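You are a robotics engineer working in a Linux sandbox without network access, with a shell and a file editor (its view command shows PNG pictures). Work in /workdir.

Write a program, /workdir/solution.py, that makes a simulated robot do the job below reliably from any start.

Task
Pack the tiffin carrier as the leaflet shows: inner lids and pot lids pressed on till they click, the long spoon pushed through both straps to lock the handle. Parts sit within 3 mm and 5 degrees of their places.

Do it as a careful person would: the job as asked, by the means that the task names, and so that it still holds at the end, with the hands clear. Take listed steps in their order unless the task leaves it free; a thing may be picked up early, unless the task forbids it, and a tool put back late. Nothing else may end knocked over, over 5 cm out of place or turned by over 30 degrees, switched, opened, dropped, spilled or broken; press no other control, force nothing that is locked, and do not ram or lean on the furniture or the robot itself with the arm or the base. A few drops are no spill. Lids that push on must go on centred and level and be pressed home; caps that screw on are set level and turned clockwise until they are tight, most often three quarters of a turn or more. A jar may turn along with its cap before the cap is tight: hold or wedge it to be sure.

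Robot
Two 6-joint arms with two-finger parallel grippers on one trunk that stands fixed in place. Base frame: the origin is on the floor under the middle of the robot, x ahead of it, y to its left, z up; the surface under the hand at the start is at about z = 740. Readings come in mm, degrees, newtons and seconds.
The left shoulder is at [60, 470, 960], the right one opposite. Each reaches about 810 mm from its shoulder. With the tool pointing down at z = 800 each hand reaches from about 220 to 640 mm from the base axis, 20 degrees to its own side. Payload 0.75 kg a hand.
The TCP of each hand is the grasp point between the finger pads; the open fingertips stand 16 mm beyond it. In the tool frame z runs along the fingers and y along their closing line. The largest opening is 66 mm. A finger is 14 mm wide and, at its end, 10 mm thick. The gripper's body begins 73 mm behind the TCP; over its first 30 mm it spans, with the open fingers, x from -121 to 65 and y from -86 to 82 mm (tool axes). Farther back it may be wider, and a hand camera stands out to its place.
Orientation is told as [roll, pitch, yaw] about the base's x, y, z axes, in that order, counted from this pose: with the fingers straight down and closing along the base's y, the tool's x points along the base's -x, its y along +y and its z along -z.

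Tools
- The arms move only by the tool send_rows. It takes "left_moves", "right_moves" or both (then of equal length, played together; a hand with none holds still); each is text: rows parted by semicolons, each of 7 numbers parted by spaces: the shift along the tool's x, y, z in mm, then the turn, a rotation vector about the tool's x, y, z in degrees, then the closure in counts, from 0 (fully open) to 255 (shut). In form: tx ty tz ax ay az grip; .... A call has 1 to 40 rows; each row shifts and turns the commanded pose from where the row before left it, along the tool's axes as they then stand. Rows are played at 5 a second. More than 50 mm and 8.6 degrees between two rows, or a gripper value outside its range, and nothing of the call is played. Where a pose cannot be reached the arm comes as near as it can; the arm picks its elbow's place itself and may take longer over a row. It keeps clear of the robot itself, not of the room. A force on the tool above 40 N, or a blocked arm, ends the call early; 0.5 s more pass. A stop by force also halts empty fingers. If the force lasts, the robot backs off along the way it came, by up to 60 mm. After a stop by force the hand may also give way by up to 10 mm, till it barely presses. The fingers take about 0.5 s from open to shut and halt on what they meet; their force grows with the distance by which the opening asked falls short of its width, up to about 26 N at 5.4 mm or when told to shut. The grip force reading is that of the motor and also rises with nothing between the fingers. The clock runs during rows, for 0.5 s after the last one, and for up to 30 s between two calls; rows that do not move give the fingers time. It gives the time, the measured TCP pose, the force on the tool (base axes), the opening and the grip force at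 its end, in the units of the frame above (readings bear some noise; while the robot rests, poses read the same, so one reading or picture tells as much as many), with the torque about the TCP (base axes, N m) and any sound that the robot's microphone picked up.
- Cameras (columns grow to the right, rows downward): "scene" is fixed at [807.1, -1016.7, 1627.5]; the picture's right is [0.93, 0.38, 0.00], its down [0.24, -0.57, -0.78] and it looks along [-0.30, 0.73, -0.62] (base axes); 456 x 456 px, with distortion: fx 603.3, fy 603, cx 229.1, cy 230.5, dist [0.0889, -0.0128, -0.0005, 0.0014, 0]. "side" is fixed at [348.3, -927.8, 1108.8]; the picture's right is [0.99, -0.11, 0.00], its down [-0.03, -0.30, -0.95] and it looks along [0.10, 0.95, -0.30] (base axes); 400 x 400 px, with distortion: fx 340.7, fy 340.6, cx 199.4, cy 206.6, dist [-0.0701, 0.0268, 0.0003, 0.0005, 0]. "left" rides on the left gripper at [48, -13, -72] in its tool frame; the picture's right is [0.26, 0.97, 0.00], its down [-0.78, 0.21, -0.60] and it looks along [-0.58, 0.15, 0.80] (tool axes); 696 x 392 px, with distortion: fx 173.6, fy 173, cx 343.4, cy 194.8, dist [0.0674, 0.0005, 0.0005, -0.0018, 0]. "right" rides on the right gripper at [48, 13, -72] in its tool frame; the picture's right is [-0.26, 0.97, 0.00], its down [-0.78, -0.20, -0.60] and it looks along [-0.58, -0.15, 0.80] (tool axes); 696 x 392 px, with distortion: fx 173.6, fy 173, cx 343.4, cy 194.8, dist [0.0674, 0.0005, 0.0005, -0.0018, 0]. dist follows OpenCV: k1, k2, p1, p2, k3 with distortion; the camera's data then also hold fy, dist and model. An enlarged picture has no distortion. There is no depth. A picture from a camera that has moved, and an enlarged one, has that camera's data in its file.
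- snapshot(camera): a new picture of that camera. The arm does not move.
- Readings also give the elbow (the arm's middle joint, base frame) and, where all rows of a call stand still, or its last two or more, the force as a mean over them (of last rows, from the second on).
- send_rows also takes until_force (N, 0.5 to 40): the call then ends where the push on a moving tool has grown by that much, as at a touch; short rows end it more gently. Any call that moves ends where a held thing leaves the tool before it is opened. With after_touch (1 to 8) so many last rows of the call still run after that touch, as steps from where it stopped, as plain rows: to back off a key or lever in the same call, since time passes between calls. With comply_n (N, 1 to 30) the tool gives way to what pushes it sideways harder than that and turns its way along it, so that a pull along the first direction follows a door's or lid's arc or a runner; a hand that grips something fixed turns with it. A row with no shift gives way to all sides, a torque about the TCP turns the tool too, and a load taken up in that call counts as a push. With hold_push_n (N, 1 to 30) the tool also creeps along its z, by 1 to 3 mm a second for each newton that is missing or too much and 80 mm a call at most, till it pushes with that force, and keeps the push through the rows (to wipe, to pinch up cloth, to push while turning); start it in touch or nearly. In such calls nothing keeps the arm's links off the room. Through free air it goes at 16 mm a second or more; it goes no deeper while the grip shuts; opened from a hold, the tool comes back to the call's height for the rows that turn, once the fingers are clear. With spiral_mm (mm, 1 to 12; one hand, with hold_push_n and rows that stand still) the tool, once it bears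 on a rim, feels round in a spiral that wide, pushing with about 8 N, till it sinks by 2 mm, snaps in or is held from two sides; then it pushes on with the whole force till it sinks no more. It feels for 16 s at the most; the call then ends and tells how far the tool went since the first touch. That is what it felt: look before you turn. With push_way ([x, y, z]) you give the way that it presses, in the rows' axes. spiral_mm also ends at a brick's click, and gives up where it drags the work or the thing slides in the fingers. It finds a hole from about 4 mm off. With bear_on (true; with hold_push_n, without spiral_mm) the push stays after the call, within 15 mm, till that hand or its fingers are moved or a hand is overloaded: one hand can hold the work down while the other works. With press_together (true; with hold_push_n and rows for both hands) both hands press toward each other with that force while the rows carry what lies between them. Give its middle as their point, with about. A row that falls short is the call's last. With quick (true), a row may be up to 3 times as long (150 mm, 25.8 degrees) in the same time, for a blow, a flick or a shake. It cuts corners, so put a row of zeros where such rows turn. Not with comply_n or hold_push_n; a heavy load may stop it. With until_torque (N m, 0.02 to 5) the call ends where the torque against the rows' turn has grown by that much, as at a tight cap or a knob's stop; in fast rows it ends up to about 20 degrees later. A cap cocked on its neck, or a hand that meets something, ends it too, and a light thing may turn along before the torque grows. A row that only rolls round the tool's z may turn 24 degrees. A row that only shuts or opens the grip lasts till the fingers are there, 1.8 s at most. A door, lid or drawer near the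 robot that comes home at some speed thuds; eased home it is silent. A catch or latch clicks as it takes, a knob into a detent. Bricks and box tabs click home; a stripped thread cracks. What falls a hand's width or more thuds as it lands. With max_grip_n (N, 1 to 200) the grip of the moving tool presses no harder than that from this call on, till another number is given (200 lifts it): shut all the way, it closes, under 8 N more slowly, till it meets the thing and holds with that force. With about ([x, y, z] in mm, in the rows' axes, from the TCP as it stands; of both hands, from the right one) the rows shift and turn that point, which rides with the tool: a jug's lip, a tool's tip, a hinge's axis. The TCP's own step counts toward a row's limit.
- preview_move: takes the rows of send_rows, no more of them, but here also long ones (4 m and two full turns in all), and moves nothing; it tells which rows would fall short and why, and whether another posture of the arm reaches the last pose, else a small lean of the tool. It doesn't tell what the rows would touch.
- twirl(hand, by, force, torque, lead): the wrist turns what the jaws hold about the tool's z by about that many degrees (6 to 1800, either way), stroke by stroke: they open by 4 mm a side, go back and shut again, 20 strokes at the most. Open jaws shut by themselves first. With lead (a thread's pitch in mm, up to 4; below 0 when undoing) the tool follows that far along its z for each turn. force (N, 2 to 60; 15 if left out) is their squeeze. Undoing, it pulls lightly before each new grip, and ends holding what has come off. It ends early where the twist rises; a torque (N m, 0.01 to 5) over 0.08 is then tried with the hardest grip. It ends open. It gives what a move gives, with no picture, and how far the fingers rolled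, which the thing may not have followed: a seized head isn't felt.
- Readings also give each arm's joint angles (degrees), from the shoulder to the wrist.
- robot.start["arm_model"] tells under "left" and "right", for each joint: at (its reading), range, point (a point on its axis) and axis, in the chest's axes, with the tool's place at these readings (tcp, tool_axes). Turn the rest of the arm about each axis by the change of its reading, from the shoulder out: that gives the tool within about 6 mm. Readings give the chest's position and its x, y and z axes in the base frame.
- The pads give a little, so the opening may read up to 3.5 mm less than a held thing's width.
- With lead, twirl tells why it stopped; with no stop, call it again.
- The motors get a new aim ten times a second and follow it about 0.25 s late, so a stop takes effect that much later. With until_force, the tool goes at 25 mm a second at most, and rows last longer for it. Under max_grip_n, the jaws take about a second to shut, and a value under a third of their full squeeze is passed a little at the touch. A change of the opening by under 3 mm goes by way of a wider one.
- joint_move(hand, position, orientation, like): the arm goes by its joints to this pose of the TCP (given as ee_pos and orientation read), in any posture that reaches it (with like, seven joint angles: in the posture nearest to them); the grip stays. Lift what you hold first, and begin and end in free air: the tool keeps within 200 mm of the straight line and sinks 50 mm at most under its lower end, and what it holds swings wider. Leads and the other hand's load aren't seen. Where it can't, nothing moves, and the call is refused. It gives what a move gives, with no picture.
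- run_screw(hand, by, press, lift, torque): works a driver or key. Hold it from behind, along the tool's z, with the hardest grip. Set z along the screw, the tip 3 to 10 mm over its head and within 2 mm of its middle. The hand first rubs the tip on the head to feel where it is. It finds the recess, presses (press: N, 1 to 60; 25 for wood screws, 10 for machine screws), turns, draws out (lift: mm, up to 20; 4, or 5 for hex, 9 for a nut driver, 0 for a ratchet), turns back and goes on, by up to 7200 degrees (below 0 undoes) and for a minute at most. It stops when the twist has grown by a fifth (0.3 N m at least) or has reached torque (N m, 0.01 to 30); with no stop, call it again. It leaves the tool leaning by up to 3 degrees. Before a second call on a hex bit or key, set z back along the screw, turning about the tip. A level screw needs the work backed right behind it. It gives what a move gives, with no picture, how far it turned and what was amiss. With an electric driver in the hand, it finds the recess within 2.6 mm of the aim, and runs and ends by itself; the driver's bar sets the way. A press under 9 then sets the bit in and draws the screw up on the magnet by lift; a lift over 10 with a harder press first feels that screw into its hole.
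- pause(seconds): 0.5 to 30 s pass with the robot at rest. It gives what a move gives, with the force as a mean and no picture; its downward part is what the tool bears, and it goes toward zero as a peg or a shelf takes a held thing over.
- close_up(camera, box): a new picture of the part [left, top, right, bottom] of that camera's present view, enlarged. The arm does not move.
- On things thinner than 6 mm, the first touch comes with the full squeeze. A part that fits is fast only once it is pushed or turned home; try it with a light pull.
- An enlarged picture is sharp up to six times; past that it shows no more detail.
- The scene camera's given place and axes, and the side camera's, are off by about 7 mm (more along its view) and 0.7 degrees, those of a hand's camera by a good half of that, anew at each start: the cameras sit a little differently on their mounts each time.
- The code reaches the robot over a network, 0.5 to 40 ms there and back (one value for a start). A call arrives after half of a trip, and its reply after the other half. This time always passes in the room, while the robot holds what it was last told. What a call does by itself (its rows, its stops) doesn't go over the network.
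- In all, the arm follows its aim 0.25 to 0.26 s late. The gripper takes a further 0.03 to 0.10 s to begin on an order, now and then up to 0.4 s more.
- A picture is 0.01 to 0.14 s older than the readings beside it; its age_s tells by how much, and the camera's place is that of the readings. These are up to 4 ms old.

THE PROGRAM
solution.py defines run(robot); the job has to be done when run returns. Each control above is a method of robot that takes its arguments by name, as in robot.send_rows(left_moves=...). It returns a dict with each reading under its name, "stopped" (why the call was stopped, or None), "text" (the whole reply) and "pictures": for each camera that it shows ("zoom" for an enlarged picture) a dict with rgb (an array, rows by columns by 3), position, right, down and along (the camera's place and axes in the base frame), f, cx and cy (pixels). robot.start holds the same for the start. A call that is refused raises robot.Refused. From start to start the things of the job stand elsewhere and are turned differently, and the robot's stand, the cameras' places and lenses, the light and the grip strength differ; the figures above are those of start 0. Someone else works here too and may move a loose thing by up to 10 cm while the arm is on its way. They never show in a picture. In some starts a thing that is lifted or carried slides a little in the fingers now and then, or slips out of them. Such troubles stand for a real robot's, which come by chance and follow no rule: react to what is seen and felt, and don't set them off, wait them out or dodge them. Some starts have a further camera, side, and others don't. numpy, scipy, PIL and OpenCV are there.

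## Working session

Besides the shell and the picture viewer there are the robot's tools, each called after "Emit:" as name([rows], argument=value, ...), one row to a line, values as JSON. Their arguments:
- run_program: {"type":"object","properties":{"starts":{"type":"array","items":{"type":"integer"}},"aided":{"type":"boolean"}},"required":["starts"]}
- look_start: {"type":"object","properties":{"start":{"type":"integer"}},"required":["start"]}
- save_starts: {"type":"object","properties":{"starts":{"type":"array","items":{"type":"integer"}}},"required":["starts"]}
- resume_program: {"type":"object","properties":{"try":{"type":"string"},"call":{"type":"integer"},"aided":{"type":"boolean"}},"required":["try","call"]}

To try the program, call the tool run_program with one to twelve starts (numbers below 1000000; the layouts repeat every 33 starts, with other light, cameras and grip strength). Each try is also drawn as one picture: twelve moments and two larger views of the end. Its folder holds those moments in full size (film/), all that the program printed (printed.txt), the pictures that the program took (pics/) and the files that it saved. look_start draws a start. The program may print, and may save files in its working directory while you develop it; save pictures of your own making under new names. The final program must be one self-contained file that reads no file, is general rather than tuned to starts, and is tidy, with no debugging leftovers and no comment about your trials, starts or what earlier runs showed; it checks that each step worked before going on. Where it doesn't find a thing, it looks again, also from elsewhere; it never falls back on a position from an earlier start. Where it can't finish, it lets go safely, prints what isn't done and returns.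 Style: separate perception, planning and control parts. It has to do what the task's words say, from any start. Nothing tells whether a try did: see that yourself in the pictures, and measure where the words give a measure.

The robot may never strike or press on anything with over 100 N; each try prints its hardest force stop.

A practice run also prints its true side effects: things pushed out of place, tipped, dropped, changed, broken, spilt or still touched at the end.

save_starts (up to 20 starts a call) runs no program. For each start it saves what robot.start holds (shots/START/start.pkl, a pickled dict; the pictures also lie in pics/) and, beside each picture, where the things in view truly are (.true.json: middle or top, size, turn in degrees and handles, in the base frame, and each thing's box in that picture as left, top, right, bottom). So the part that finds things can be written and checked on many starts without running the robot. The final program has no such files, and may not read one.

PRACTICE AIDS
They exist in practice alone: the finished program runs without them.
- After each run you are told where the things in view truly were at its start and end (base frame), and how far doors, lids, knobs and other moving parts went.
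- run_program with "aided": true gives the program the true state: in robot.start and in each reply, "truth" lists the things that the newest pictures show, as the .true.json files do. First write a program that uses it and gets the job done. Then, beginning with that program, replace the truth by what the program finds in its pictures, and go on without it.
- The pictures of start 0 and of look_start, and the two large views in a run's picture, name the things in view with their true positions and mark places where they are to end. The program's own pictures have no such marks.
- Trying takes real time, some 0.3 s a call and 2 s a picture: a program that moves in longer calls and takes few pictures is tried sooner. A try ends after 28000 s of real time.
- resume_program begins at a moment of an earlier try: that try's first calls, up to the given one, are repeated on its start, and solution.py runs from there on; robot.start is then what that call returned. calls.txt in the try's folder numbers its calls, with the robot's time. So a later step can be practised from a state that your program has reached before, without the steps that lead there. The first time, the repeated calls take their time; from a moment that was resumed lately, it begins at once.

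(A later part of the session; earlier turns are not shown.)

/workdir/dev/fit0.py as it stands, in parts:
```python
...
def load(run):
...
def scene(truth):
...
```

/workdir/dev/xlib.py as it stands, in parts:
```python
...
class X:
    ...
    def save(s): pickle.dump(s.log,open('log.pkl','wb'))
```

```bash
cd /workdir; cat src/d_finding.py
```

```text
# ======================================================================================
# Perception: finding the board and the things on it
# ======================================================================================

class Chart:
    """Views laid onto a level plane and merged, on a grid of x (rows) and y (columns)."""
    CELL = 2.0

    def __init__(self, views, low=(170, -640), high=(810, 640)):
        self.views, self.low = views, np.array(low, float)
        self.size = ((np.array(high) - low) / self.CELL).astype(int)
        self.grid = self.low + self.CELL * np.stack(np.indices(self.size), -1)

    def merge(self, z, measure):
        """The mean over the views of a measure of their colours, and how well each cell is seen."""
        total, weights = 0, 0
        plane = np.dstack([self.grid, np.full(self.size, z)]).astype(np.float32)
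        for view in self.views:
            camera = view.camera()
            points = cv2.transform(plane, inv(camera)[:3])
            pixels = view.pixels(points).astype(np.float32)
            free = cv2.erode(cv2.remap(view.free(), pixels, None, cv2.INTER_NEAREST) * (points[..., 2] > 15), np.ones((5, 5)))
            weight = free * (np.float32(camera[2, 3] - z) / np.sqrt(np.einsum("ijk,ijk->ij", points, points)))**3
            total, weights = total + weight * measure(view.colours(pixels)), weights + weight
        return total / (weights + 0.05), weights

    def edges(self, z):
        """Edges as complex numbers whose angle is twice that of their normal."""
        def doubled(lab):
            gx, gy = (cv2.Scharr(lab, cv2.CV_32F, *d) / 16 for d in ((0, 1), (1, 0)))
            square = ((gx + 1j * gy)**2).sum(2)
            return square / (np.abs(square) + 40)
        merged = self.merge(z, doubled)[0]
        return sum(k * cv2.GaussianBlur(part, (0, 0), 0.7) for k, part in ((1, merged.real), (1j, merged.imag)))

    def correlator(self, field):
        """A function that sums the field over weighted offsets, from every cell."""
        padded = [fft.next_fast_len(n + 110) for n in self.size]
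        spectrum = fft.fft2(field.astype(np.complex64), padded)

        def correlate(offsets, weights):
            kernel = np.zeros(padded, np.complex64)
            np.add.at(kernel, tuple((offsets / self.CELL).round().astype(int).T), weights)
            return fft.ifft2(spectrum * fft.fft2(kernel).conj()).real[:self.size[0], :self.size[1]]
        return correlate


def guess_board(views):
    """The pose of the board's top, roughly: the oblong that is blue inside and not around."""
    chart = Chart(views)
    blue, _ = chart.merge(BOARD_TOP, lambda lab: np.tanh(-(lab[..., 2] + 4) / 4))
    correlate, offsets = chart.correlator(blue), box(np.arange(-450, 451, 4), np.arange(-195, 196, 4), [0])[:, :2]
    beyond = (np.abs(offsets) - BOARD_HALF).max(1)
    best = []
    for yaw in rad(np.arange(-110, -69, 2.5)):
        score = correlate(offsets @ turn("z", -yaw)[:2, :2], np.select([beyond < -40, beyond < 0], [0.3, 1], -1))
        best.append((score.max(), yaw, chart.grid.reshape(-1, 2)[score.argmax()]))
    _, yaw, middle = max(best, key=lambda found: found[0])
    return shift(*middle, BOARD_TOP) @ turn("z", yaw)


def single(shape, start, spread, parent=None):
    return Target([(shape, np.eye(4))], start, spread, shape.height * UP / 2, parent)


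def calibrate(views):
    """Fits the arms' models to the fingers and the board; returns the board."""
    models = list({view.model.side: view.model for view in views}.values())
    fit(views, [Fingers()], unknowns=models, widths=(25, 12, 5, 2.5), search=False)
    board = single(SHAPES["board"], guess_board(views), [30, 30, 0, 0, 0, 2])
    fit(views, [board, Fingers()], unknowns=[board, *models], widths=(35, 20, 10, 5, 2.5, 1.5), search=False)
    return board


def best_views(views, target, count):
    """The views that show most of a target, most finely."""
    def worth(view):
        points = target.edges(view, [])[:, :3]
        steepness = -unit(points) @ view.camera()[2, :3]
        return (view.f / norm(points, axis=1) * steepness**2).sum()
    return sorted(views, key=worth)[::-1][:count]


def beyond_board(board, place):
    """How far a place lies beyond the board's nearest edge, and the way outwards."""
    local = apply(inv(board), [place[0], place[1], BOARD_TOP])[:2]
    beyond = np.abs(local) - BOARD_HALF
    k = beyond.argmax()
    return beyond[k], board[:3, k] * np.sign(local[k])


def resting_poses(shape, board, place, yaw, level):
    """How a thing whose outline at that level is at a place may lie: on the board, its edge or the table."""
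    beyond, out = beyond_board(board, place)
    flat = shift(*place, BOARD_TOP) @ turn("z", yaw)
    foot = shape.cloud[shape.cloud[:, 2] <= 4]
    reach = (foot @ flat[:3, :3].T @ out).max()
    poses = [flat] * int(beyond < 8) + [shift(z=TABLE_TOP - BOARD_TOP) @ flat] * int(beyond > reach - 8)
    if -6 < beyond < reach + 8:
        tilt = np.arctan2(BOARD_TOP - TABLE_TOP, reach + max(beyond - 0.3 * level, 0))
        tilted = at(twist(np.r_[0, 0, 0, tilt * np.cross([0, 0, 1], out)]) @ flat, flat[:3, 3])
        poses.append(shift(*-level * np.sin(tilt) * out) @ shift(z=reach * np.sin(tilt) + TABLE_TOP - BOARD_TOP) @ tilted)
    return poses


def surface(views, target, points, others=()):
    """The median colour (Lab) of some points of a target, and how grainy it is there."""
    samples = []
    for view in views:
        seen = apply(target.in_camera(view), points)
        bodies = [body for other in others for body in other.bodies(view)]
        pixels = view.pixels(seen[view.shows(seen, bodies)])[None]
        if pixels.shape[1] > len(points) / 2:
            beside = [view.colours(pixels + step)[0, :, 0] for step in ([2, 0], [-2, 0], [0, 2], [0, -2])]
            colours = view.colours(pixels)[0]
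            samples.append(np.median(np.c_[colours, np.abs(colours[:, 0] - np.mean(beside, 0))], axis=0))
    return np.median(samples, axis=0) if samples else np.zeros(4)


@dataclass
class Sought:
    """How many of a kind there are, the level of their outline, and where their colour is taken."""
    count: int
    level: float
    spots: list
    fits: callable = lambda *colours: True


SOUGHT = {
    "tier": Sought(4, 53, [rings((8, 38), (16, 38), (24, 38))]),
    "carrier lid": Sought(1, 5, [rings((7, LID_HEIGHT)), rings((38, 10))], lambda knob, dome: knob[0] < 0.7 * dome[0]),
    "inner lid": Sought(2, 1, [rings((4, 17)), rings((25, 2), (40, 2))],
                        lambda knob, disc: knob[0] > 0.7 * disc[0] > 35 and norm(disc[1:3]) < 25),
    "frame": Sought(1, 2, []),
    "pot lid": Sought(2, 5, [rings((14, 6))], lambda disc: disc[1] < -12),
    "pot": Sought(2, 24, [rings((5, 17), (10, 17))], lambda filling: filling[2] > 8 and filling[1] > -12),
    "rest": Sought(1, 4, [box(span(-40, 40), [-12, 12], [4])], lambda wood: wood[1] > 3),
    "spoon": Sought(1, 0, [rings((6, -3)) + [SPOON_BOWL, 0, 0]], lambda bowl: bowl[0] > 40),
    "handle": Sought(1, 2, [box(span(-25, 25), [0], [HANDLE_GRIP]), box([-55, 55], span(-12, 12), [3])],
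                     lambda grip, plate: grip[0] < min(50, 0.8 * plate[0])),
}
SPOON_LIFTS = SPOON_ON_REST[2, 3], SPOON_DEPTH - 2
# In the frame's axes: the spoon left in the near hole, lying level or hanging from it, and rolled any way.
SPOON_IN_HOLE = np.array([shift(STRAP_AT, 0, STRAP_HOLE) @ turn("y", rad(droop)) @ shift(x=out) @ turn("x", rad(roll))
                          for droop, out in [(0, -40), (0, -20), *itertools.product((18, 33), range(-10, 91, 25))]
                          for roll in (0, 55, -55)])
# How far over its seat a thing lies that has come down on the carrier beside it.
ASIDE = {"tier": 5, "carrier lid": 5, "inner lid": TIER_HEIGHT - TIER_LEDGE, "pot": 0, "pot lid": POT_PLUG - POT_HEIGHT}


@dataclass
class Sighting:
    pose: np.ndarray
    agreement: float
    colours: list


class Finder:
    """Looks for things in a set of views."""

    def __init__(self, views, board, low=(200, -640), high=(830, 640)):
        self.views, self.board, self.chart = views, board, Chart(views, low, high)
        self.on_edges = lru_cache(maxsize=None)(lambda z: self.chart.correlator(self.chart.edges(z)))

    def outline_peaks(self, shape, level, z, taken, count, near=None):
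        """The places and yaws at which a shape's outline best lies on the chart's edges, anywhere or `near` a place."""
        rows = silhouette(shape.edges, shift(z=-1e4))
        rows = rows[np.abs(rows[:, 2] + 1e4 - level) < 7]
        points, normals = rows[:, :2], unit(rows[:, 4:2:-1] * [1, -1])
        round_one = np.ptp(norm(points, axis=1)) < 3
        yaws = [0.0] if round_one else np.arange(0, 2 * np.pi / shape.turns, 5 / shape.radius)
        scores = np.array([self.on_edges(z)(points @ R.T, (normals @ R.T @ [1, 1j])**2 / len(points))
                           for R in turn("z", yaws)[:, :2, :2]])
        score, peaks = scores.max(0), []
        if near is not None:
            score[norm(self.chart.grid - near, axis=2) > 60] = 0
        for thing in taken:
            score[norm(self.chart.grid - thing.place[:2], axis=2) < 0.8 * thing.shape.cloud[:, 1].max()] = 0
        for _ in range(count):
            cell = np.unravel_index(score.argmax(), score.shape)
            peaks.append((score[cell], self.chart.grid[cell], yaws[scores[(slice(None), *cell)].argmax()]))
            score[norm(self.chart.grid - self.chart.grid[cell], axis=2) < 20] = 0
        return peaks

    def examine(self, kind, start, leeway, others):
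        """Fits a thing near a pose; its sighting finds no agreement unless it has the right colours."""
        target, sought = single(SHAPES[kind], start, leeway), SOUGHT[kind]
        views = best_views(self.views, target, 6)
        fit(views, [target], others)
        colours = [surface(views, target, spot, others) for spot in sought.spots]
        return Sighting(target.pose(), target.agreement * (target.seen > 40 and sought.fits(*colours)), colours)

    def find(self, kind, count, known):
        """Sightings of up to so many things of a kind beside the known ones, the surest first."""
        shape, level = SHAPES[kind], SOUGHT[kind].level
        taken = [thing for thing in known if (kind, thing.kind) != ("spoon", "rest")]
        others = [single(thing.shape, thing.pose, np.zeros(6)) for thing in known]
        peaks, tried, sightings = [], [], []
        for lift in SPOON_LIFTS if kind == "spoon" else (0, -7):
            peaks += [(*peak, max(lift, 0)) for peak in self.outline_peaks(shape, level, BOARD_TOP + level + lift, taken, count + 6)]
        for score, place, yaw, lift in sorted(peaks, key=lambda peak: -peak[0]):
            if any(norm(place - other) < 10 for other in tried) or beyond_board(self.board, place)[0] > 125:
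                continue
            if score < 0.12 or sum(s.agreement > 0.8 for s in sightings) >= count:
                break
            tried.append(place)
            spins = np.arange(6) * np.pi / 6 if kind == "frame" else [0]
            lean = 1 if beyond_board(self.board, place)[0] < -8 else 4
            leeway = shape.leeway(3, lean, lean, 10 if kind == "frame" else 3)
            sightings.append(max((self.examine(kind, shift(z=lift) @ T @ turn("z", spin), leeway, others) for spin in spins
                                  for T in resting_poses(shape, self.board, place, yaw, level)), key=lambda s: s.agreement))
        found = []
        for sighting in sorted(sightings, key=lambda s: -s.agreement):
            if sighting.agreement > 0.55 and all(norm((sighting.pose - s.pose)[:2, 3]) > 1.5 * shape.radius for s in found):
                found.append(sighting)
        return found[:count]


FILLINGS = {
    "tier": [("rasam tier", lambda c: c[1] - 0.3 * c[2]), ("dal tier", lambda c: c[2]),
             ("rice tier", lambda c: c[3]), ("empty tier", lambda c: 0)],
    "pot": [("cashew pot", lambda c: c[0] - 1.5 * c[1] + 3 * c[3]), ("spice pot", lambda c: 0)],
}


def named(kind, sightings, known):
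    """Things of the sightings; tiers and pots are told apart by what they hold: red, yellow, grainy or pale."""
    left, things = list(sightings), []
    for name, likeness in FILLINGS.get(kind, ()):
        if all(thing.name != name for thing in known):
            things.append(Thing(name, kind, left.pop(np.argmax([likeness(s.colours[0]) for s in left])).pose))
    return things + [Thing(kind, kind, sighting.pose) for sighting in left]


def follow(views, parts, start, spread, others, pivot, guesses=()):
    """The target of some parts, fitted near a start; if they don't show there, it looks farther off and at other guesses."""
    def attempt(begin, scale):
        target = Target(parts, begin, scale * np.array(spread, float), pivot)
        fit(views, [target], others)
        return target

    near = attempt(start, 1)
    if near.found or near.seen < 20:
        return near
    far = max((attempt(begin, 1) for begin in (attempt(start, 2.5).pose(), *guesses)), key=lambda target: target.support)
    return far if far.found and far.agreement > near.agreement + 0.12 and far.support > 1.25 * near.support else near


def gone_along(befores, afters, points, way):
    """How far some points have gone along a way between two sets of pictures from cameras at rest."""
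    distances = np.arange(0, 15, 0.5)
    points, unlike = (points[:, None] + box(*[[-1, 1]] * 3)).reshape(-1, 3), np.zeros(len(distances))
    for pair in zip(befores, afters):
        shown = points[np.all([view.shows(apply(inv(view.camera()), points)) for view in pair], axis=0)]
        if len(shown):
            then, now = (view.colours(view.pixels(apply(inv(view.camera()), shown + np.outer(d, way)[:, None])))[..., 0]
                         for view, d in zip(pair, ([0], distances)))
            unlike += np.minimum(np.abs(now - then), 20).sum(1)
    return distances[unlike.argmin()]


class Table:
    """What is known of the board and the things. The carrier is the frame with all that is packed."""

    def __init__(self, board):
        self.board, self.things = board, []

    @property
    def frame(self):
        return called(self.things, "frame")

    def blockers(self, *apart):
        return [single(thing.shape, thing.pose, np.zeros(6)) for thing in self.things if thing not in apart]

    def take_stock(self, views, step):
        """Finds the carrier and all that is loose anew; the thing of the step at hand may be either.

        Returns the kinds of which some were not found.
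        """
        finder, missing = Finder(views, self.board), []
        fast = any(thing.closed for thing in self.things if thing.name == step.closes)
        self.things = [thing for thing in self.things if thing.packed and (fast or thing.name != step.name)]
        if self.things:
            loose = self.find_on_carrier(finder, step)
            if not self.see_carrier(views, *loose).found:
                self.things = [thing for thing in self.things if thing not in loose]
                missing += [] if self.search_carrier(finder) else ["frame"]
                self.find_on_carrier(finder, step)
        for kind, sought in SOUGHT.items():
            count = sought.count - sum(thing.kind == kind for thing in self.things)
            sightings = finder.find(kind, count, self.things) if count else []
            if len(sightings) < count:
                missing.append(kind)
            if len(sightings) == count or kind not in FILLINGS:
                self.things += named(kind, sightings, self.things)
        if "frame" not in missing and not self.frame.packed:
            flip = self.frame.pose[:3, 0] @ (SHOULDER["right"] - self.frame.place) < 0
            self.frame.pose, self.frame.packed = upright(self.frame.pose) @ turn("z", np.pi * flip), True
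        return missing

    def find_on_carrier(self, finder, step):
        """Looks for a step's thing on its seat, askew in it or beside it; returns it in a list if it is there."""
        if called(self.things, step.name):
            return []
        seat, leeway = self.frame.pose @ step.seat, SHAPES[step.kind].leeway(4, 3, 3, 3)
        if step.kind == "handle":
            starts = [seat, shift(z=STRAP_TOP - step.seat[2, 3]) @ seat]
        elif step.kind == "spoon":
            starts, leeway[0] = self.frame.pose @ SPOON_IN_HOLE, 8
        else:
            level, lying = SOUGHT[step.kind].level, seat[2, 3] + ASIDE[step.kind]
            peaks = finder.outline_peaks(SHAPES[step.kind], level, lying + level, [], 2, near=seat[:2, 3])
            starts = [seat, *(shift(z=4) @ seat @ twist([0, 0, 0, *rad(5) * way]) for way in ring(1, 0, 4)),
                      *(shift(*place, lying) for _, place, _ in peaks)]
        best = max((finder.examine(step.kind, start, leeway, self.blockers()) for start in starts),
                   key=lambda sighting: sighting.agreement)
        found = [Thing(step.name, step.kind, best.pose, packed=True)] if best.agreement > 0.6 else []
        self.things += found
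        return found

    def refine(self, views):
        """Fits the arms' models again, together with all the things."""
        models = list({view.model.side: view.model for view in views}.values())
        targets = [single(thing.shape, thing.pose, [2, 2, 0.5, 0.5, 0.5, 1]) for thing in self.things]
        board = single(SHAPES["board"], self.board, [3, 3, 0, 0, 0, 0.5])
        fit(views, [*targets, board, Fingers()], unknowns=[*targets, board, *models], widths=(2.5, 1.5), search=False)
        self.board = board.pose()
        for thing, target in zip(self.things, targets):
            thing.pose = target.pose()

    def move_carrier(self, T):
        change = T @ inv(self.frame.pose)
        for thing in self.things:
            if thing.packed:
                thing.pose = change @ thing.pose

    def carrier(self, *apart):
        """The packed things by which the carrier is seen; the inner lids lie too deep for that."""
        return [thing for thing in self.things if thing.packed and thing.kind != "inner lid" and thing not in apart]

    def carrier_parts(self, *apart):
        return [(thing.shape, inv(self.frame.pose) @ thing.pose) for thing in self.carrier(*apart)]

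    def carrier_top(self):
        return UP * max(thing.place[2] - self.frame.place[2] + thing.shape.height * (thing is not self.frame)
                        for thing in self.things if thing.packed)

    def around_carrier(self, *apart):
        return self.blockers(*self.carrier(*apart))

    def see_carrier(self, views, *apart):
        """Brings the carrier's pose up to date, as this hand sees it, without the help of the things `apart`."""
        top = self.carrier_top()
        start = at(upright(self.frame.pose), [*apply(self.frame.pose, top)[:2], BOARD_TOP])
        target = follow(views, self.carrier_parts(*apart), start, [3, 3, 2, 0.3, 0.3, 1.5], self.around_carrier(*apart), top)
        if target.found:
            self.move_carrier(target.pose())
        return target

    def search_carrier(self, finder):
        """Looks for the carrier all over the board, by its topmost rim."""
        parts = self.carrier_parts()
        shape, part = max((p for p in parts if p[0] in (SHAPES["frame"], SHAPES["tier"])), key=lambda p: p[1][2, 3])
        level = SOUGHT["tier" if shape is SHAPES["tier"] else "frame"].level
        for _, place, _ in finder.outline_peaks(shape, level, BOARD_TOP + part[2, 3] + level, [], 4):
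            targets = [Target(parts, shift(*place, BOARD_TOP) @ turn("z", yaw_of(self.frame.pose) + swing), [3, 3, 1, 0.3, 0.3, 6])
                       for swing in rad([0, 15, -15, 30, -30])]
            views = best_views(finder.views, targets[0], 5)
            for target in targets:
                fit(views, [target])
            best = max(targets, key=lambda target: target.agreement)
            if best.found:
                self.move_carrier(best.pose())
                return True
        return False

    def see(self, views, thing, spread, pivot=None, watches=(), guesses=()):
        """Brings a thing's pose up to date, given how far off it may be; returns its target.

        With watches, the thing is at the carrier, and that is fitted along with it.
        """
        views, pivot = [*views, *watches], thing.shape.height * UP / 2 if pivot is None else pivot
        target = follow(views, [(thing.shape, np.eye(4))], thing.pose, spread, self.blockers(thing), pivot, guesses)
        if watches and not target.absent:
            self.fit_parts(views, thing, [target, *(watch.model for watch in watches)], search=False)
        if target.found:
            thing.pose = target.pose()
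        return target

    def locate(self, watch):
        """The true pose of a far camera that has the whole table in view."""
        parts = [(SHAPES["board"], self.board), *((thing.shape, thing.pose) for thing in self.things)]
        fit([watch], [Target(parts, np.eye(4), np.zeros(6))], unknowns=[watch.model])
        return watch.camera()

    def fit_parts(self, views, apart, along=(), search=True):
        """Fits the frame and the stray of each packed thing from it, `along` with other targets and cameras' models.

        The tiers centre one another, so their strays are drawn towards none.
        """
        def stray(thing):
            T = inv(self.frame.pose) @ thing.pose
            return shift(*-0.25 * (thing.kind == "tier") * T[:2, 3]) @ T

        frame = Target([(self.frame.shape, np.eye(4))], self.frame.pose, [1.5, 1.5, 1, 0.2, 0.2, 3], self.carrier_top())
        parts = {thing: single(thing.shape, stray(thing), thing.shape.leeway(1, 0, thing.kind == "handle", 1), frame)
                 for thing in self.carrier(self.frame, apart)}
        unknowns = [frame, *parts.values(), *along]
        targets = [unknown for unknown in unknowns if isinstance(unknown, Target)]
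        fit(views, targets, self.blockers(self.frame, *parts, *[apart] * bool(along)), unknowns, (2.5, 1.5), search)
        for thing, target in {self.frame: frame, **parts}.items():
            thing.pose = target.pose()

    def lines_up(self, watch, apart):
        """Fits a far camera to the carrier, and the carrier's parts to its picture; tells whether the carrier showed in its place."""
        carrier = Target(self.carrier_parts(apart), self.frame.pose, np.zeros(6))
        expected = apply(carrier.in_camera(watch), self.carrier_top())
        fit([watch], [carrier], self.around_carrier(apart), [watch.model], (3, 1.5))
        off = norm(np.cross(apply(carrier.in_camera(watch), self.carrier_top()), unit(expected)))
        if carrier.seen > 150 and carrier.agreement > 0.5 and off < 11:
            self.fit_parts([watch], apart)
            return True
        return False

    def gone(self, view, near, reach):
        """The loose things near a place that are well in a view but do not show."""
        gone = []
        for thing in self.things:
            if not thing.packed and norm((thing.place - near)[:2]) < reach + thing.shape.radius:
                target = single(thing.shape, thing.pose, [2.5, 2.5, 1.5, 1, 1, 1])
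                fit([view], [target], self.blockers(thing))
                if target.seen > 0.6 * len(silhouette(thing.shape.edges, target.in_camera(view))) and target.agreement < 0.35:
                    gone.append(thing)
        return gone
```

```bash
cd /workdir; OMP_NUM_THREADS=1 python3 - <<'E'
import pickle,glob,re,numpy as np,json
np.set_printoptions(suppress=True,linewidth=200)
for d in sorted(glob.glob('shots/*'),key=lambda s:int(re.findall(r'\d+',s)[0])):
    s=pickle.load(open(d+'/start.pkl','rb')); n=int(d[6:])
    print(n,n%33,'L',np.round(s['left_ee_pos']),np.round(s['left_orientation']),np.round(s['left_elbow']),'R',np.round(s['right_ee_pos']),np.round(s['right_orientation']))
E
```

```text
0 0 L [332. 119. 998.] [ 1.  0. -0.] [ 152.  353. 1228.] R [ 351. -225. 1036.] [-0.  1.  0.]
1 1 L [ 362.  208. 1026.] [ 0.  1. -0.] [ 137.  402. 1249.] R [ 326. -134. 1034.] [-1.  1.  0.]
2 2 L [ 348.   52. 1030.] [ 1.  0. -0.] [ 181.  293. 1175.] R [ 440. -328. 1036.] [-0.  1.  0.]
3 3 L [ 281.   66. 1051.] [ 1.  0. -0.] [ 139.  326. 1216.] R [ 312. -166. 1102.] [-1.  0.  0.]
4 4 L [ 361.  209. 1058.] [ 0.  1. -0.] [ 136.  404. 1248.] R [ 336. -107. 1021.] [-1.  0.  0.]
5 5 L [ 316.  156. 1057.] [ 1.  1. -0.] [ 130.  387. 1247.] R [ 314. -162. 1044.] [-0.  1.  0.]
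6 6 L [331. 123. 998.] [ 1.  0. -0.] [ 147.  356. 1227.] R [ 315. -160. 1049.] [-0.  0.  0.]
7 7 L [ 334.  115. 1019.] [ 1.  0. -0.] [ 154.  350. 1225.] R [ 298. -189. 1118.] [-1.  0.  0.]
8 8 L [350.  32. 997.] [ 1.  1. -0.] [ 188.  276. 1159.] R [ 356. -361. 1025.] [-0.  1.  0.]
9 9 L [ 339.  703. 1067.] [-1.  1.  0.] [ 112.  515. 1258.] R [ 309. -172. 1107.] [-1.  1.  0.]
10 10 L [340.  93. 997.] [ 1.  1. -0.] [ 162.  332. 1210.] R [ 447. -333. 1022.] [-0.  1.  0.]
11 11 L [ 257.  648. 1068.] [-1.  1.  0.] [  38.  449. 1266.] R [ 421. -238.  999.] [-0.  1.  0.]
12 12 L [ 282.   64. 1059.] [ 1.  0. -0.] [ 140.  322. 1215.] R [ 390. -313. 1086.] [-0.  1.  0.]
13 13 L [ 317.  155. 1056.] [ 1.  1. -0.] [ 130.  386. 1245.] R [ 331. -121.  998.] [-1.  0.  0.]
14 14 L [ 283.   54. 1076.] [ 1.  0. -0.] [ 149.  308. 1204.] R [ 330. -256. 1038.] [-0.  0.  0.]
15 15 L [338.  98. 998.] [ 1.  1. -0.] [ 157.  336. 1212.] R [ 347. -282. 1031.] [-0.  1.  0.]
16 16 L [ 338.  102. 1027.] [ 1.  0. -0.] [ 158.  341. 1216.] R [ 357. -216. 1051.] [-1.  1.  0.]
17 17 L [ 312.  166. 1052.] [ 1.  1. -0.] [ 122.  398. 1251.] R [ 331. -118.  998.] [-1.  1.  0.]
18 18 L [351.  23. 996.] [ 1.  1. -0.] [ 192.  269. 1151.] R [ 374. -323. 1030.] [-0.  1.  0.]
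19 19 L [325. 139. 999.] [ 1.  0. -0.] [ 142.  367. 1236.] R [ 374. -185.  998.] [-1.  1.  0.]
20 20 L [328. 130. 998.] [ 1.  1. -0.] [ 142.  360. 1230.] R [ 300. -187. 1106.] [-1.  0.  0.]
21 21 L [348.  52. 997.] [ 1.  1. -0.] [ 178.  294. 1180.] R [ 329. -257. 1046.] [-0.  1.  0.]
22 22 L [ 333.  116. 1034.] [ 1.  1. -0.] [ 154.  352. 1226.] R [ 323. -140. 1033.] [-1.  1.  0.]
23 23 L [338.  98. 999.] [ 1.  1. -0.] [ 164.  339. 1215.] R [ 261. -123. 1082.] [-1.  0.  0.]
24 24 L [329. 127. 998.] [ 1.  1. -0.] [ 146.  360. 1228.] R [ 374. -185.  998.] [-1.  1.  0.]
25 25 L [ 339.   98. 1043.] [ 1.  0. -0.] [ 160.  335. 1216.] R [ 430. -301. 1021.] [-0.  1.  0.]
26 26 L [ 329.  128. 1024.] [ 1.  0. -0.] [ 144.  361. 1233.] R [ 314. -162. 1056.] [-0.  0.  0.]
27 27 L [ 368.  196. 1020.] [ 1.  1. -0.] [ 150.  393. 1245.] R [ 325. -138. 1044.] [-1.  1.  0.]
28 28 L [ 271.  101. 1063.] [ 1.  0. -0.] [ 125.  361. 1236.] R [ 333. -116. 1045.] [-1.  0.  0.]
29 29 L [ 334.  115. 1051.] [ 1.  1. -0.] [ 151.  350. 1223.] R [ 323. -140. 1050.] [-0.  0.  0.]
30 30 L [ 286.   37. 1041.] [ 1.  0. -0.] [ 149.  297. 1195.] R [ 425. -312. 1048.] [-0.  1.  0.]
31 31 L [349.  44. 997.] [ 1.  0. -0.] [ 184.  287. 1173.] R [ 294. -197. 1120.] [-1.  0.  0.]
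32 32 L [367. 197. 999.] [ 0.  1. -0.] [ 146.  394. 1243.] R [ 371. -190. 1027.] [-1.  1.  0.]
35 2 L [ 279.   73. 1065.] [ 1.  0. -0.] [ 137.  328. 1222.] R [ 316. -272. 1079.] [-0.  1.  0.]
68 2 L [ 293.  602. 1164.] [-1.  1.  0.] [  49.  464. 1268.] R [ 405. -304. 1080.] [-0.  1.  0.]
101 2 L [ 340.   92. 1033.] [ 1.  0. -0.] [ 164.  330. 1212.] R [ 439. -321. 1034.] [-0.  1.  0.]
133 1 L [ 240.  665. 1062.] [-1.  1.  0.] [  42.  448. 1261.] R [ 338. -102. 1042.] [-1.  0.  0.]
134 2 L [346.  68. 997.] [ 1.  0. -0.] [ 175.  309. 1196.] R [ 282. -214. 1121.] [-1.  0.  0.]
135 3 L [344.  73. 998.] [ 1.  1. -0.] [ 173.  318. 1198.] R [ 316. -158. 1052.] [-0.  0.  0.]
136 4 L [ 302.  183. 1108.] [ 0.  0. -0.] [ 112.  407. 1250.] R [ 335. -110.  998.] [-1.  1.  0.]
137 5 L [ 270.  102. 1062.] [ 1.  0. -0.] [ 127.  357. 1237.] R [ 316. -156. 1086.] [-0.  1.  0.]
138 6 L [ 318.  154. 1044.] [ 1.  1. -0.] [ 132.  384. 1244.] R [ 370. -192.  998.] [-1.  1.  0.]
139 7 L [ 270.  105. 1068.] [ 1.  0. -0.] [ 122.  360. 1239.] R [ 319. -151. 1050.] [-1.  0.  0.]
140 8 L [ 288.   -3. 1055.] [ 1.  0. -0.] [ 174.  235. 1114.] R [ 446. -363. 1044.] [-0.  1.  0.]
141 9 L [338. 702. 989.] [-1.  1.  0.] [ 119.  519. 1258.] R [ 312. -166. 1076.] [-1.  1.  0.]
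142 10 L [ 351.   34. 1024.] [ 1.  0. -0.] [ 191.  275. 1157.] R [ 412. -306. 1057.] [-0.  1.  0.]
143 11 L [ 276.   88. 1074.] [ 1.  0. -0.] [ 131.  344. 1232.] R [ 365. -203. 1024.] [-1.  1.  0.]
144 12 L [ 287.   29. 1058.] [ 1.  0. -0.] [ 154.  284. 1183.] R [ 387. -307. 1087.] [-0.  1.  0.]
145 13 L [332. 116. 998.] [ 1.  1. -0.] [ 151.  348. 1226.] R [ 390. -228. 1031.] [-1.  1.  0.]
146 14 L [ 339.   95. 1022.] [ 1.  1. -0.] [ 161.  335. 1217.] R [ 367. -268. 1026.] [-0.  1.  0.]
147 15 L [ 343.   80. 1024.] [ 1.  1. -0.] [ 170.  321. 1202.] R [ 322. -266. 1114.] [-0.  1.  0.]
167 2 L [346.  68. 998.] [ 1.  0. -0.] [ 173.  307. 1194.] R [ 358. -216. 1061.] [-0.  1.  0.]
200 2 L [ 285.   43. 1057.] [ 1.  0. -0.] [ 149.  299. 1198.] R [ 342. -239. 1068.] [-0.  1.  0.]
```

```bash
cd /workdir; OMP_NUM_THREADS=1 python3 - <<'E'
import pickle,glob,re,numpy as np,json,cv2
from PIL import Image
ims=[]
for n in (68,2,35,9,141,11,5,0):
    s=pickle.load(open(f'shots/{n}/start.pkl','rb'))
    t=json.load(open(glob.glob(f'shots/{n}/pics/*scene.true.json')[0]))
    t=t if isinstance(t,list) else t.get('things',t)
    print(n,[(x['name'],x['centre']) for x in t if any(k in x['name'] for k in('board','frame','sill','window','mat','basin'))])
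    im=s['pictures']['scene']['rgb'].copy(); cv2.putText(im,str(n),(5,25),0,0.8,(255,0,0),2); ims.append(im)
Image.fromarray(np.vstack([np.hstack(ims[:4]),np.hstack(ims[4:])])).save('/tmp/m.png')
E
```

```text
68 [('carrier frame', [460.0, -27.0, 875.0]), ('blue board', [505.0, -28.0, 745.0])]
2 [('carrier frame', [460.0, -27.0, 875.0]), ('blue board', [505.0, -28.0, 745.0])]
35 [('carrier frame', [460.0, -27.0, 875.0]), ('blue board', [505.0, -27.0, 745.0])]
9 [('carrier frame', [465.0, 70.0, 875.0]), ('blue plastic basin', [545.0, 657.0, 765.0])]
141 [('carrier frame', [465.0, 70.0, 875.0]), ('blue plastic basin', [545.0, 657.0, 765.0])]
11 [('carrier frame', [415.0, 70.0, 875.0]), ('blue plastic basin', [495.0, 657.0, 765.0])]
5 [('carrier frame', [465.0, 70.0, 875.0]), ('blue board', [510.0, 70.0, 745.0])]
0 [('carrier frame', [415.0, 20.0, 875.0]), ('blue board', [460.0, 20.0, 745.0])]
```

View /tmp/m.png

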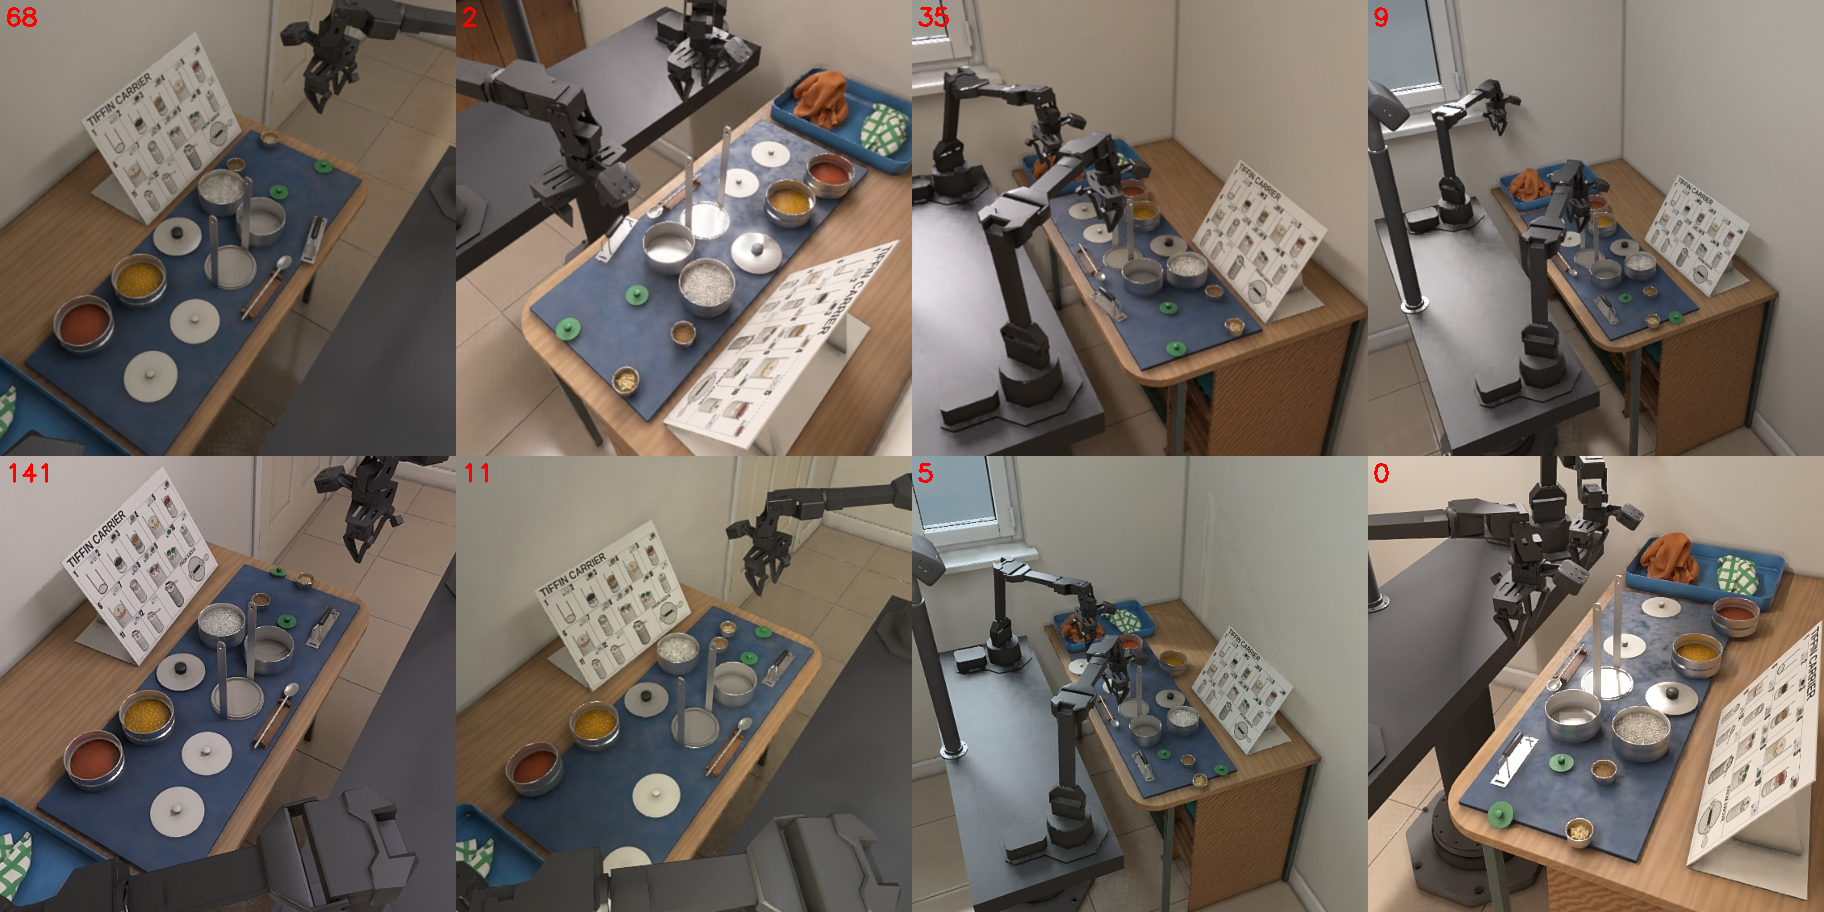

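```bash
cd /workdir; sed -n 1,218p src/a_geometry.py | grep -n "def \|^[A-Z_, ]* = " ; sed -n '/^SHOULDER/,/^class ArmModel/p' src/a_geometry.py; cat /tmp/t4.py; cat dev/rep.py | head -60
```

```text
25:def pose(rotation=np.eye(3), place=(0, 0, 0)):
26:    T = np.eye(4)
31:def shift(x=0.0, y=0.0, z=0.0):
35:def turn(axis, angle):
38:    T = np.tile(np.eye(4), np.shape(angle) + (1, 1))
45:def twist(step):
50:def untwist(T):
54:def apply(T, points):
58:def unit(v):
62:def wrap(angle):
66:def yaw_of(T):
70:def lean_of(T):
75:def upright(T):
79:def at(T, place):
84:def levelled(T, like):
90:def followed(T, was, now):
95:def settled(T, seat):
100:UP = np.array([0.0, 0.0, 1.0])
101:DOWN = np.diag([-1.0, 1.0, -1.0, 1.0])
102:SHOULDER = {"left": np.array([60.0, 470.0, 960.0]), "right": np.array([60.0, -470.0, 960.0])}
103:UPPER_ARM, UPPER_ARM_BEND, FOREARM, HAND = np.hypot(300, 60), np.arctan2(60, 300), 300.0, 200.0
104:FINGERTIP = 16.0
107:def tool(heading, tilt, lean=0.0):
112:def elbow_of(side, q):
118:def forward(side, q):
122:    T = forearm @ turn("z", q[..., 3]) @ turn("y", q[..., 4]) @ turn("z", q[..., 5])
127:def wrist_of(T):
131:def inverse(side, T):
140:    M = np.swapaxes(turn("z", q0) @ turn("y", q1 + q2), -1, -2) @ T
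146:def within_reach(side, T):
154:def jacobian(side, q, point):
160:def blend(A, B, fractions):
164:    T = np.tile(np.eye(4), (len(f), 1, 1))
170:def separation(A, B):
176:def densify(poses, step, angle):
186:def ring(radius, z, count):
191:def box(xs, ys, zs):
198:    def __init__(self, corners, hollow=False):
204:    def distance(self, points):
208:    def hides(self, eye, points, swell=0.0, short=0.0):
SHOULDER = {"left": np.array([60.0, 470.0, 960.0]), "right": np.array([60.0, -470.0, 960.0])}
UPPER_ARM, UPPER_ARM_BEND, FOREARM, HAND = np.hypot(300, 60), np.arctan2(60, 300), 300.0, 200.0
FINGERTIP = 16.0


def tool(heading, tilt, lean=0.0):
    """A tool pointing down, tilted ahead about its closing line and leaned sideways."""
    return turn("z", heading) @ turn("x", lean) @ turn("y", -tilt) @ DOWN


def elbow_of(side, q):
    q = np.asarray(q)
    upper = turn("z", q[..., 0]) @ turn("y", q[..., 1] + UPPER_ARM_BEND)
    return SHOULDER[side] + UPPER_ARM * upper[..., :3, 2]


def forward(side, q):
    """Tool pose(s) of joint angles."""
    q = np.asarray(q)
    forearm = turn("z", q[..., 0]) @ turn("y", q[..., 1] + q[..., 2])
    T = forearm @ turn("z", q[..., 3]) @ turn("y", q[..., 4]) @ turn("z", q[..., 5])
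    T[..., :3, 3] = elbow_of(side, q) + FOREARM * forearm[..., :3, 2] + HAND * T[..., :3, 2]
    return T


def wrist_of(T):
    return T[..., :3, 3] - HAND * T[..., :3, 2]


def inverse(side, T):
    """Joint angles (elbow up) of tool pose(s); the arm stretches towards what is too far."""
    w = wrist_of(T) - SHOULDER[side]
    d = norm(w, axis=-1)
    raised = np.arccos(np.clip((UPPER_ARM**2 + d**2 - FOREARM**2) / (2 * UPPER_ARM * d), -1, 1))
    bent = np.arccos(np.clip((d**2 - UPPER_ARM**2 - FOREARM**2) / (2 * UPPER_ARM * FOREARM), -1, 1))
    q0 = np.arctan2(w[..., 1], w[..., 0])
    q1 = np.arctan2(np.hypot(w[..., 0], w[..., 1]), w[..., 2]) - raised - UPPER_ARM_BEND
    q2 = bent + UPPER_ARM_BEND
    M = np.swapaxes(turn("z", q0) @ turn("y", q1 + q2), -1, -2) @ T
    return np.stack([q0, q1, q2, np.arctan2(M[..., 1, 2], M[..., 0, 2]),
                     np.arccos(np.clip(M[..., 2, 2], -1, 1)),
                     np.arctan2(M[..., 2, 1], -M[..., 2, 0])], -1)


def within_reach(side, T):
    """Tool pose(s), drawn towards the shoulder where the elbow would come near to straight."""
    w = wrist_of(T) - SHOULDER[side]
    drawn = np.array(T)
    drawn[..., :3, 3] -= unit(w) * np.maximum(norm(w, axis=-1, keepdims=True) - (UPPER_ARM + FOREARM - 6), 0)
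    return drawn


def jacobian(side, q, point):
    """How a point that rides with the tool moves with each joint."""
    local = inv(forward(side, q)) @ np.r_[point, 1]
    return ((forward(side, q + 1e-5 * np.eye(6)) @ local)[:, :3] - point).T / 1e-5


def blend(A, B, fractions):
    """Poses on the straight way from A to B."""
    f = np.asarray(fractions, float)[:, None]
    w = Rotation.from_matrix(B[:3, :3] @ A[:3, :3].T).as_rotvec()
    T = np.tile(np.eye(4), (len(f), 1, 1))
    T[:, :3, :3] = Rotation.from_rotvec(f * w).as_matrix() @ A[:3, :3]
    T[:, :3, 3] = A[:3, 3] + f * (B[:3, 3] - A[:3, 3])
    return T


def separation(A, B):
    """Distance and angle between two poses."""
    cosine = (np.trace(A[:3, :3].T @ B[:3, :3]) - 1) / 2
    return norm(A[:3, 3] - B[:3, 3]), np.arccos(np.clip(cosine, -1, 1))


def densify(poses, step, angle):
    """The poses with others between them, no more than step and angle apart."""
    out = [poses[0][None]]
    for A, B in zip(poses[:-1], poses[1:]):
        d, a = separation(A, B)
        n = int(max(1, np.ceil(d / step), np.ceil(a / angle)))
        out.append(blend(A, B, np.arange(1, n + 1) / n))
    return np.concatenate(out)


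def ring(radius, z, count):
    a = (np.arange(count) + 0.5) * 2 * np.pi / count
    return np.stack([radius * np.cos(a), radius * np.sin(a), np.full(count, float(z))], 1)


def box(xs, ys, zs):
    return np.array(list(itertools.product(xs, ys, zs)), float)


class Hull:
    """A convex body; a hollow one can be looked into from above."""

    def __init__(self, corners, hollow=False):
        hull = ConvexHull(np.asarray(corners, float))
        self.corners = hull.points[hull.vertices]
        self.planes = np.unique(hull.equations.round(4), axis=0).astype(np.float32)
        self.hollow = hollow

    def distance(self, points):
        """A lower bound of the points' distances; below zero inside."""
        return (points @ self.planes[:, :3].T + self.planes[:, 3]).max(-1)

    def hides(self, eye, points, swell=0.0, short=0.0):
        """Which points have the body, swollen by so many mm, between the eye and a place `short` of them."""
        rays = points - eye
        at_eye = self.planes[:, :3] @ eye + self.planes[:, 3] - swell
        rate = (rays - short * unit(rays)) @ self.planes[:, :3].T + 1e-9
        entries = np.where(rate < 0, -at_eye / rate, 0)
        leave = np.where(rate > 0, -at_eye / rate, 1).min(1)
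        crossed = np.maximum(entries.max(1), 0) < np.minimum(leave, 1)
        if self.hollow:
            crossed &= (self.planes[entries.argmax(1), 2] < 0.99) | (self.distance(points) > -2.2)
        return crossed
exec(open('/workdir/dev/rep.py').read())
for s,nn in eval(sys.argv[1]):
    r=Run(s)
    for n,e in r.stock:
        if n==nn or nn is None:
            t=table_of(e); step=[x for x in leaflet() if x.name==e['step']][0]; views=r.views(e['views']); t0=time.time()
            miss=t.take_stock(views,step); print(s,n,step.name,'missing',miss,'%.0fs'%(time.time()-t0))
            th=called(t.things,step.name) or thing_for(step,t.things)
            if th:
                print('  ',th.name,th.place,deg(lean_of(th.pose)),th.packed,{(x['name'],tuple(x['centre'])) for v in views for x in v.truth or [] if NAME.get(x['name'],x['name']) in(th.name,th.kind)})
                t0=time.time(); tr=transfer_for(step,th,t.things,t.board,[]); p=tr.plan; print('   plan',p.side,p.rating,tr.spot is not None,p.side and deg(lean_of(p.pick@DOWN)),'%.0fs'%(time.time()-t0))
# replay of logged fits
exec(open('/workdir/dev/pv.py').read())
import pickle,glob,re
class Run:
    def __init__(s,name):
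        s.name=name; s.d='/workdir/runs/'+name; s.ev=pickle.load(open(s.d+'/events.pkl','rb'))
        s.files=sorted(glob.glob(s.d+'/pics/*zoom.png'),key=lambda f:int(re.findall(r'(\d+)_zoom',f)[0]))
        s.pics={e['index']:e for k,n,e in s.ev if k=='pic'}
        for kind in('follow','round','stock','noway'): setattr(s,kind,[(n,e) for k,n,e in s.ev if k==kind])
    def views(s,recs):
        out=[]; models={}; idle=[]
        for d in recs:
            p=dict(s.pics[d['index']]); p['rgb']=cv2.imread(s.files[d['index']-1])[...,::-1]
            if 'camera' in d:
                if 'idle' in d: idle=s.views(d['idle'])
                elif p['cam']!='scene': idle=s.views([dict([x for x in s.stock[0][1]['views'] if s.pics[x['index']]['cam']==p['cam']][0],index=d['index'],opening=28)])
                v=Watch(p,d['camera'],[own,*idle])
            else:
                m=models.setdefault(p['cam'],ArmModel(p['cam'],d['told'])); m.error=d['error'].copy(); own=v=View(p,m,d['opening'])
            v.index=d['index']; v.truth=p['truth']; v.cam=p['cam']; out.append(v)
        return out
    def case(s,e):
        return s.views(e['views']),[(SHAPES[k],p) for k,p in e['parts']],[Target([(SHAPES[k],p) for k,p in ps],T,np.zeros(6)) for ps,T in e['others']]
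def table_of(e,key='before'):
    t=Table(e['board']); t.things=[Thing(n,k,T.copy(),p,c) for n,k,T,p,c in e[key]]; return t
def shown(views,t,others):
    return [Match(v,t,[b for o in others for b in o.bodies(v)],[t],6) for v in views]
def drawn(views,table,which=lambda t:True):
    ms=[m for th in table.things if which(th) for m in shown(views,single(th.shape,th.pose,np.zeros(6)),table.blockers(th))]
    return [draw(v,ms) for v in views]

def all_round(t,views,watches,th,spread,pivot,step=None,guesses=()):
    j=Job.__new__(Job); j.table=t; j.watch=lambda v,x:watches; j.steps=[s for s in leaflet() if s.name==step] or leaflet()
    return t.see(views,th,spread,pivot,j.sight_carrier(views,th,True),guesses)
```

```bash
cd /workdir; for r in runs/02[1-9]_* runs/03*; do [ -f $r/log.txt ] && grep -H -A3 "not where it was\|has been moved" $r/log.txt | grep -v "pick\|grasp" | awk -v r=$r '/MISHAP/{print r, $3,$4,$5,$6,$7,$8,$9,$10}' ; done | head -50; ls runs | cut -c1-3 | uniq -c | tail -12
```

```text
runs/021_start0 MISHAP the carrier is not where it was
runs/021_start18 MISHAP the empty tier is not where it
runs/021_start3 MISHAP the carrier is not where it was
runs/021_start3 MISHAP the pot lid is not in the
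runs/021_start4 MISHAP something has been moved 26/100  
runs/025_start0 MISHAP something has been moved   
runs/025_start16 MISHAP the carrier is not where it was
runs/026_start11 MISHAP the carrier is not where it was
runs/026_start19 MISHAP something has been moved   
runs/026_start28 MISHAP the pot lid is not where it
runs/028_start11 MISHAP something has been moved 57/85  
runs/028_start30 MISHAP the pot lid is not where it
runs/028_start5 MISHAP the dal tier is not where it
runs/028_start5 MISHAP the dal tier was not found 2738/72
runs/028_start8 MISHAP the rice tier is not where it
runs/030_start36 MISHAP the handle is not where it was
runs/030_start58 MISHAP the inner lid is not where it
runs/031_start73 MISHAP the spice pot is not where it
runs/031_start75 MISHAP the inner lid is not where it
runs/031_start93 MISHAP something has been moved   
runs/031_start97 MISHAP the dal tier is not where it
runs/031_start97 MISHAP no hand can bring the dal tier
      4 020
      4 021
      4 022
      6 023
      2 024
      4 025
     12 026
      6 027
     12 028
      1 029
     12 030
     12 031
```

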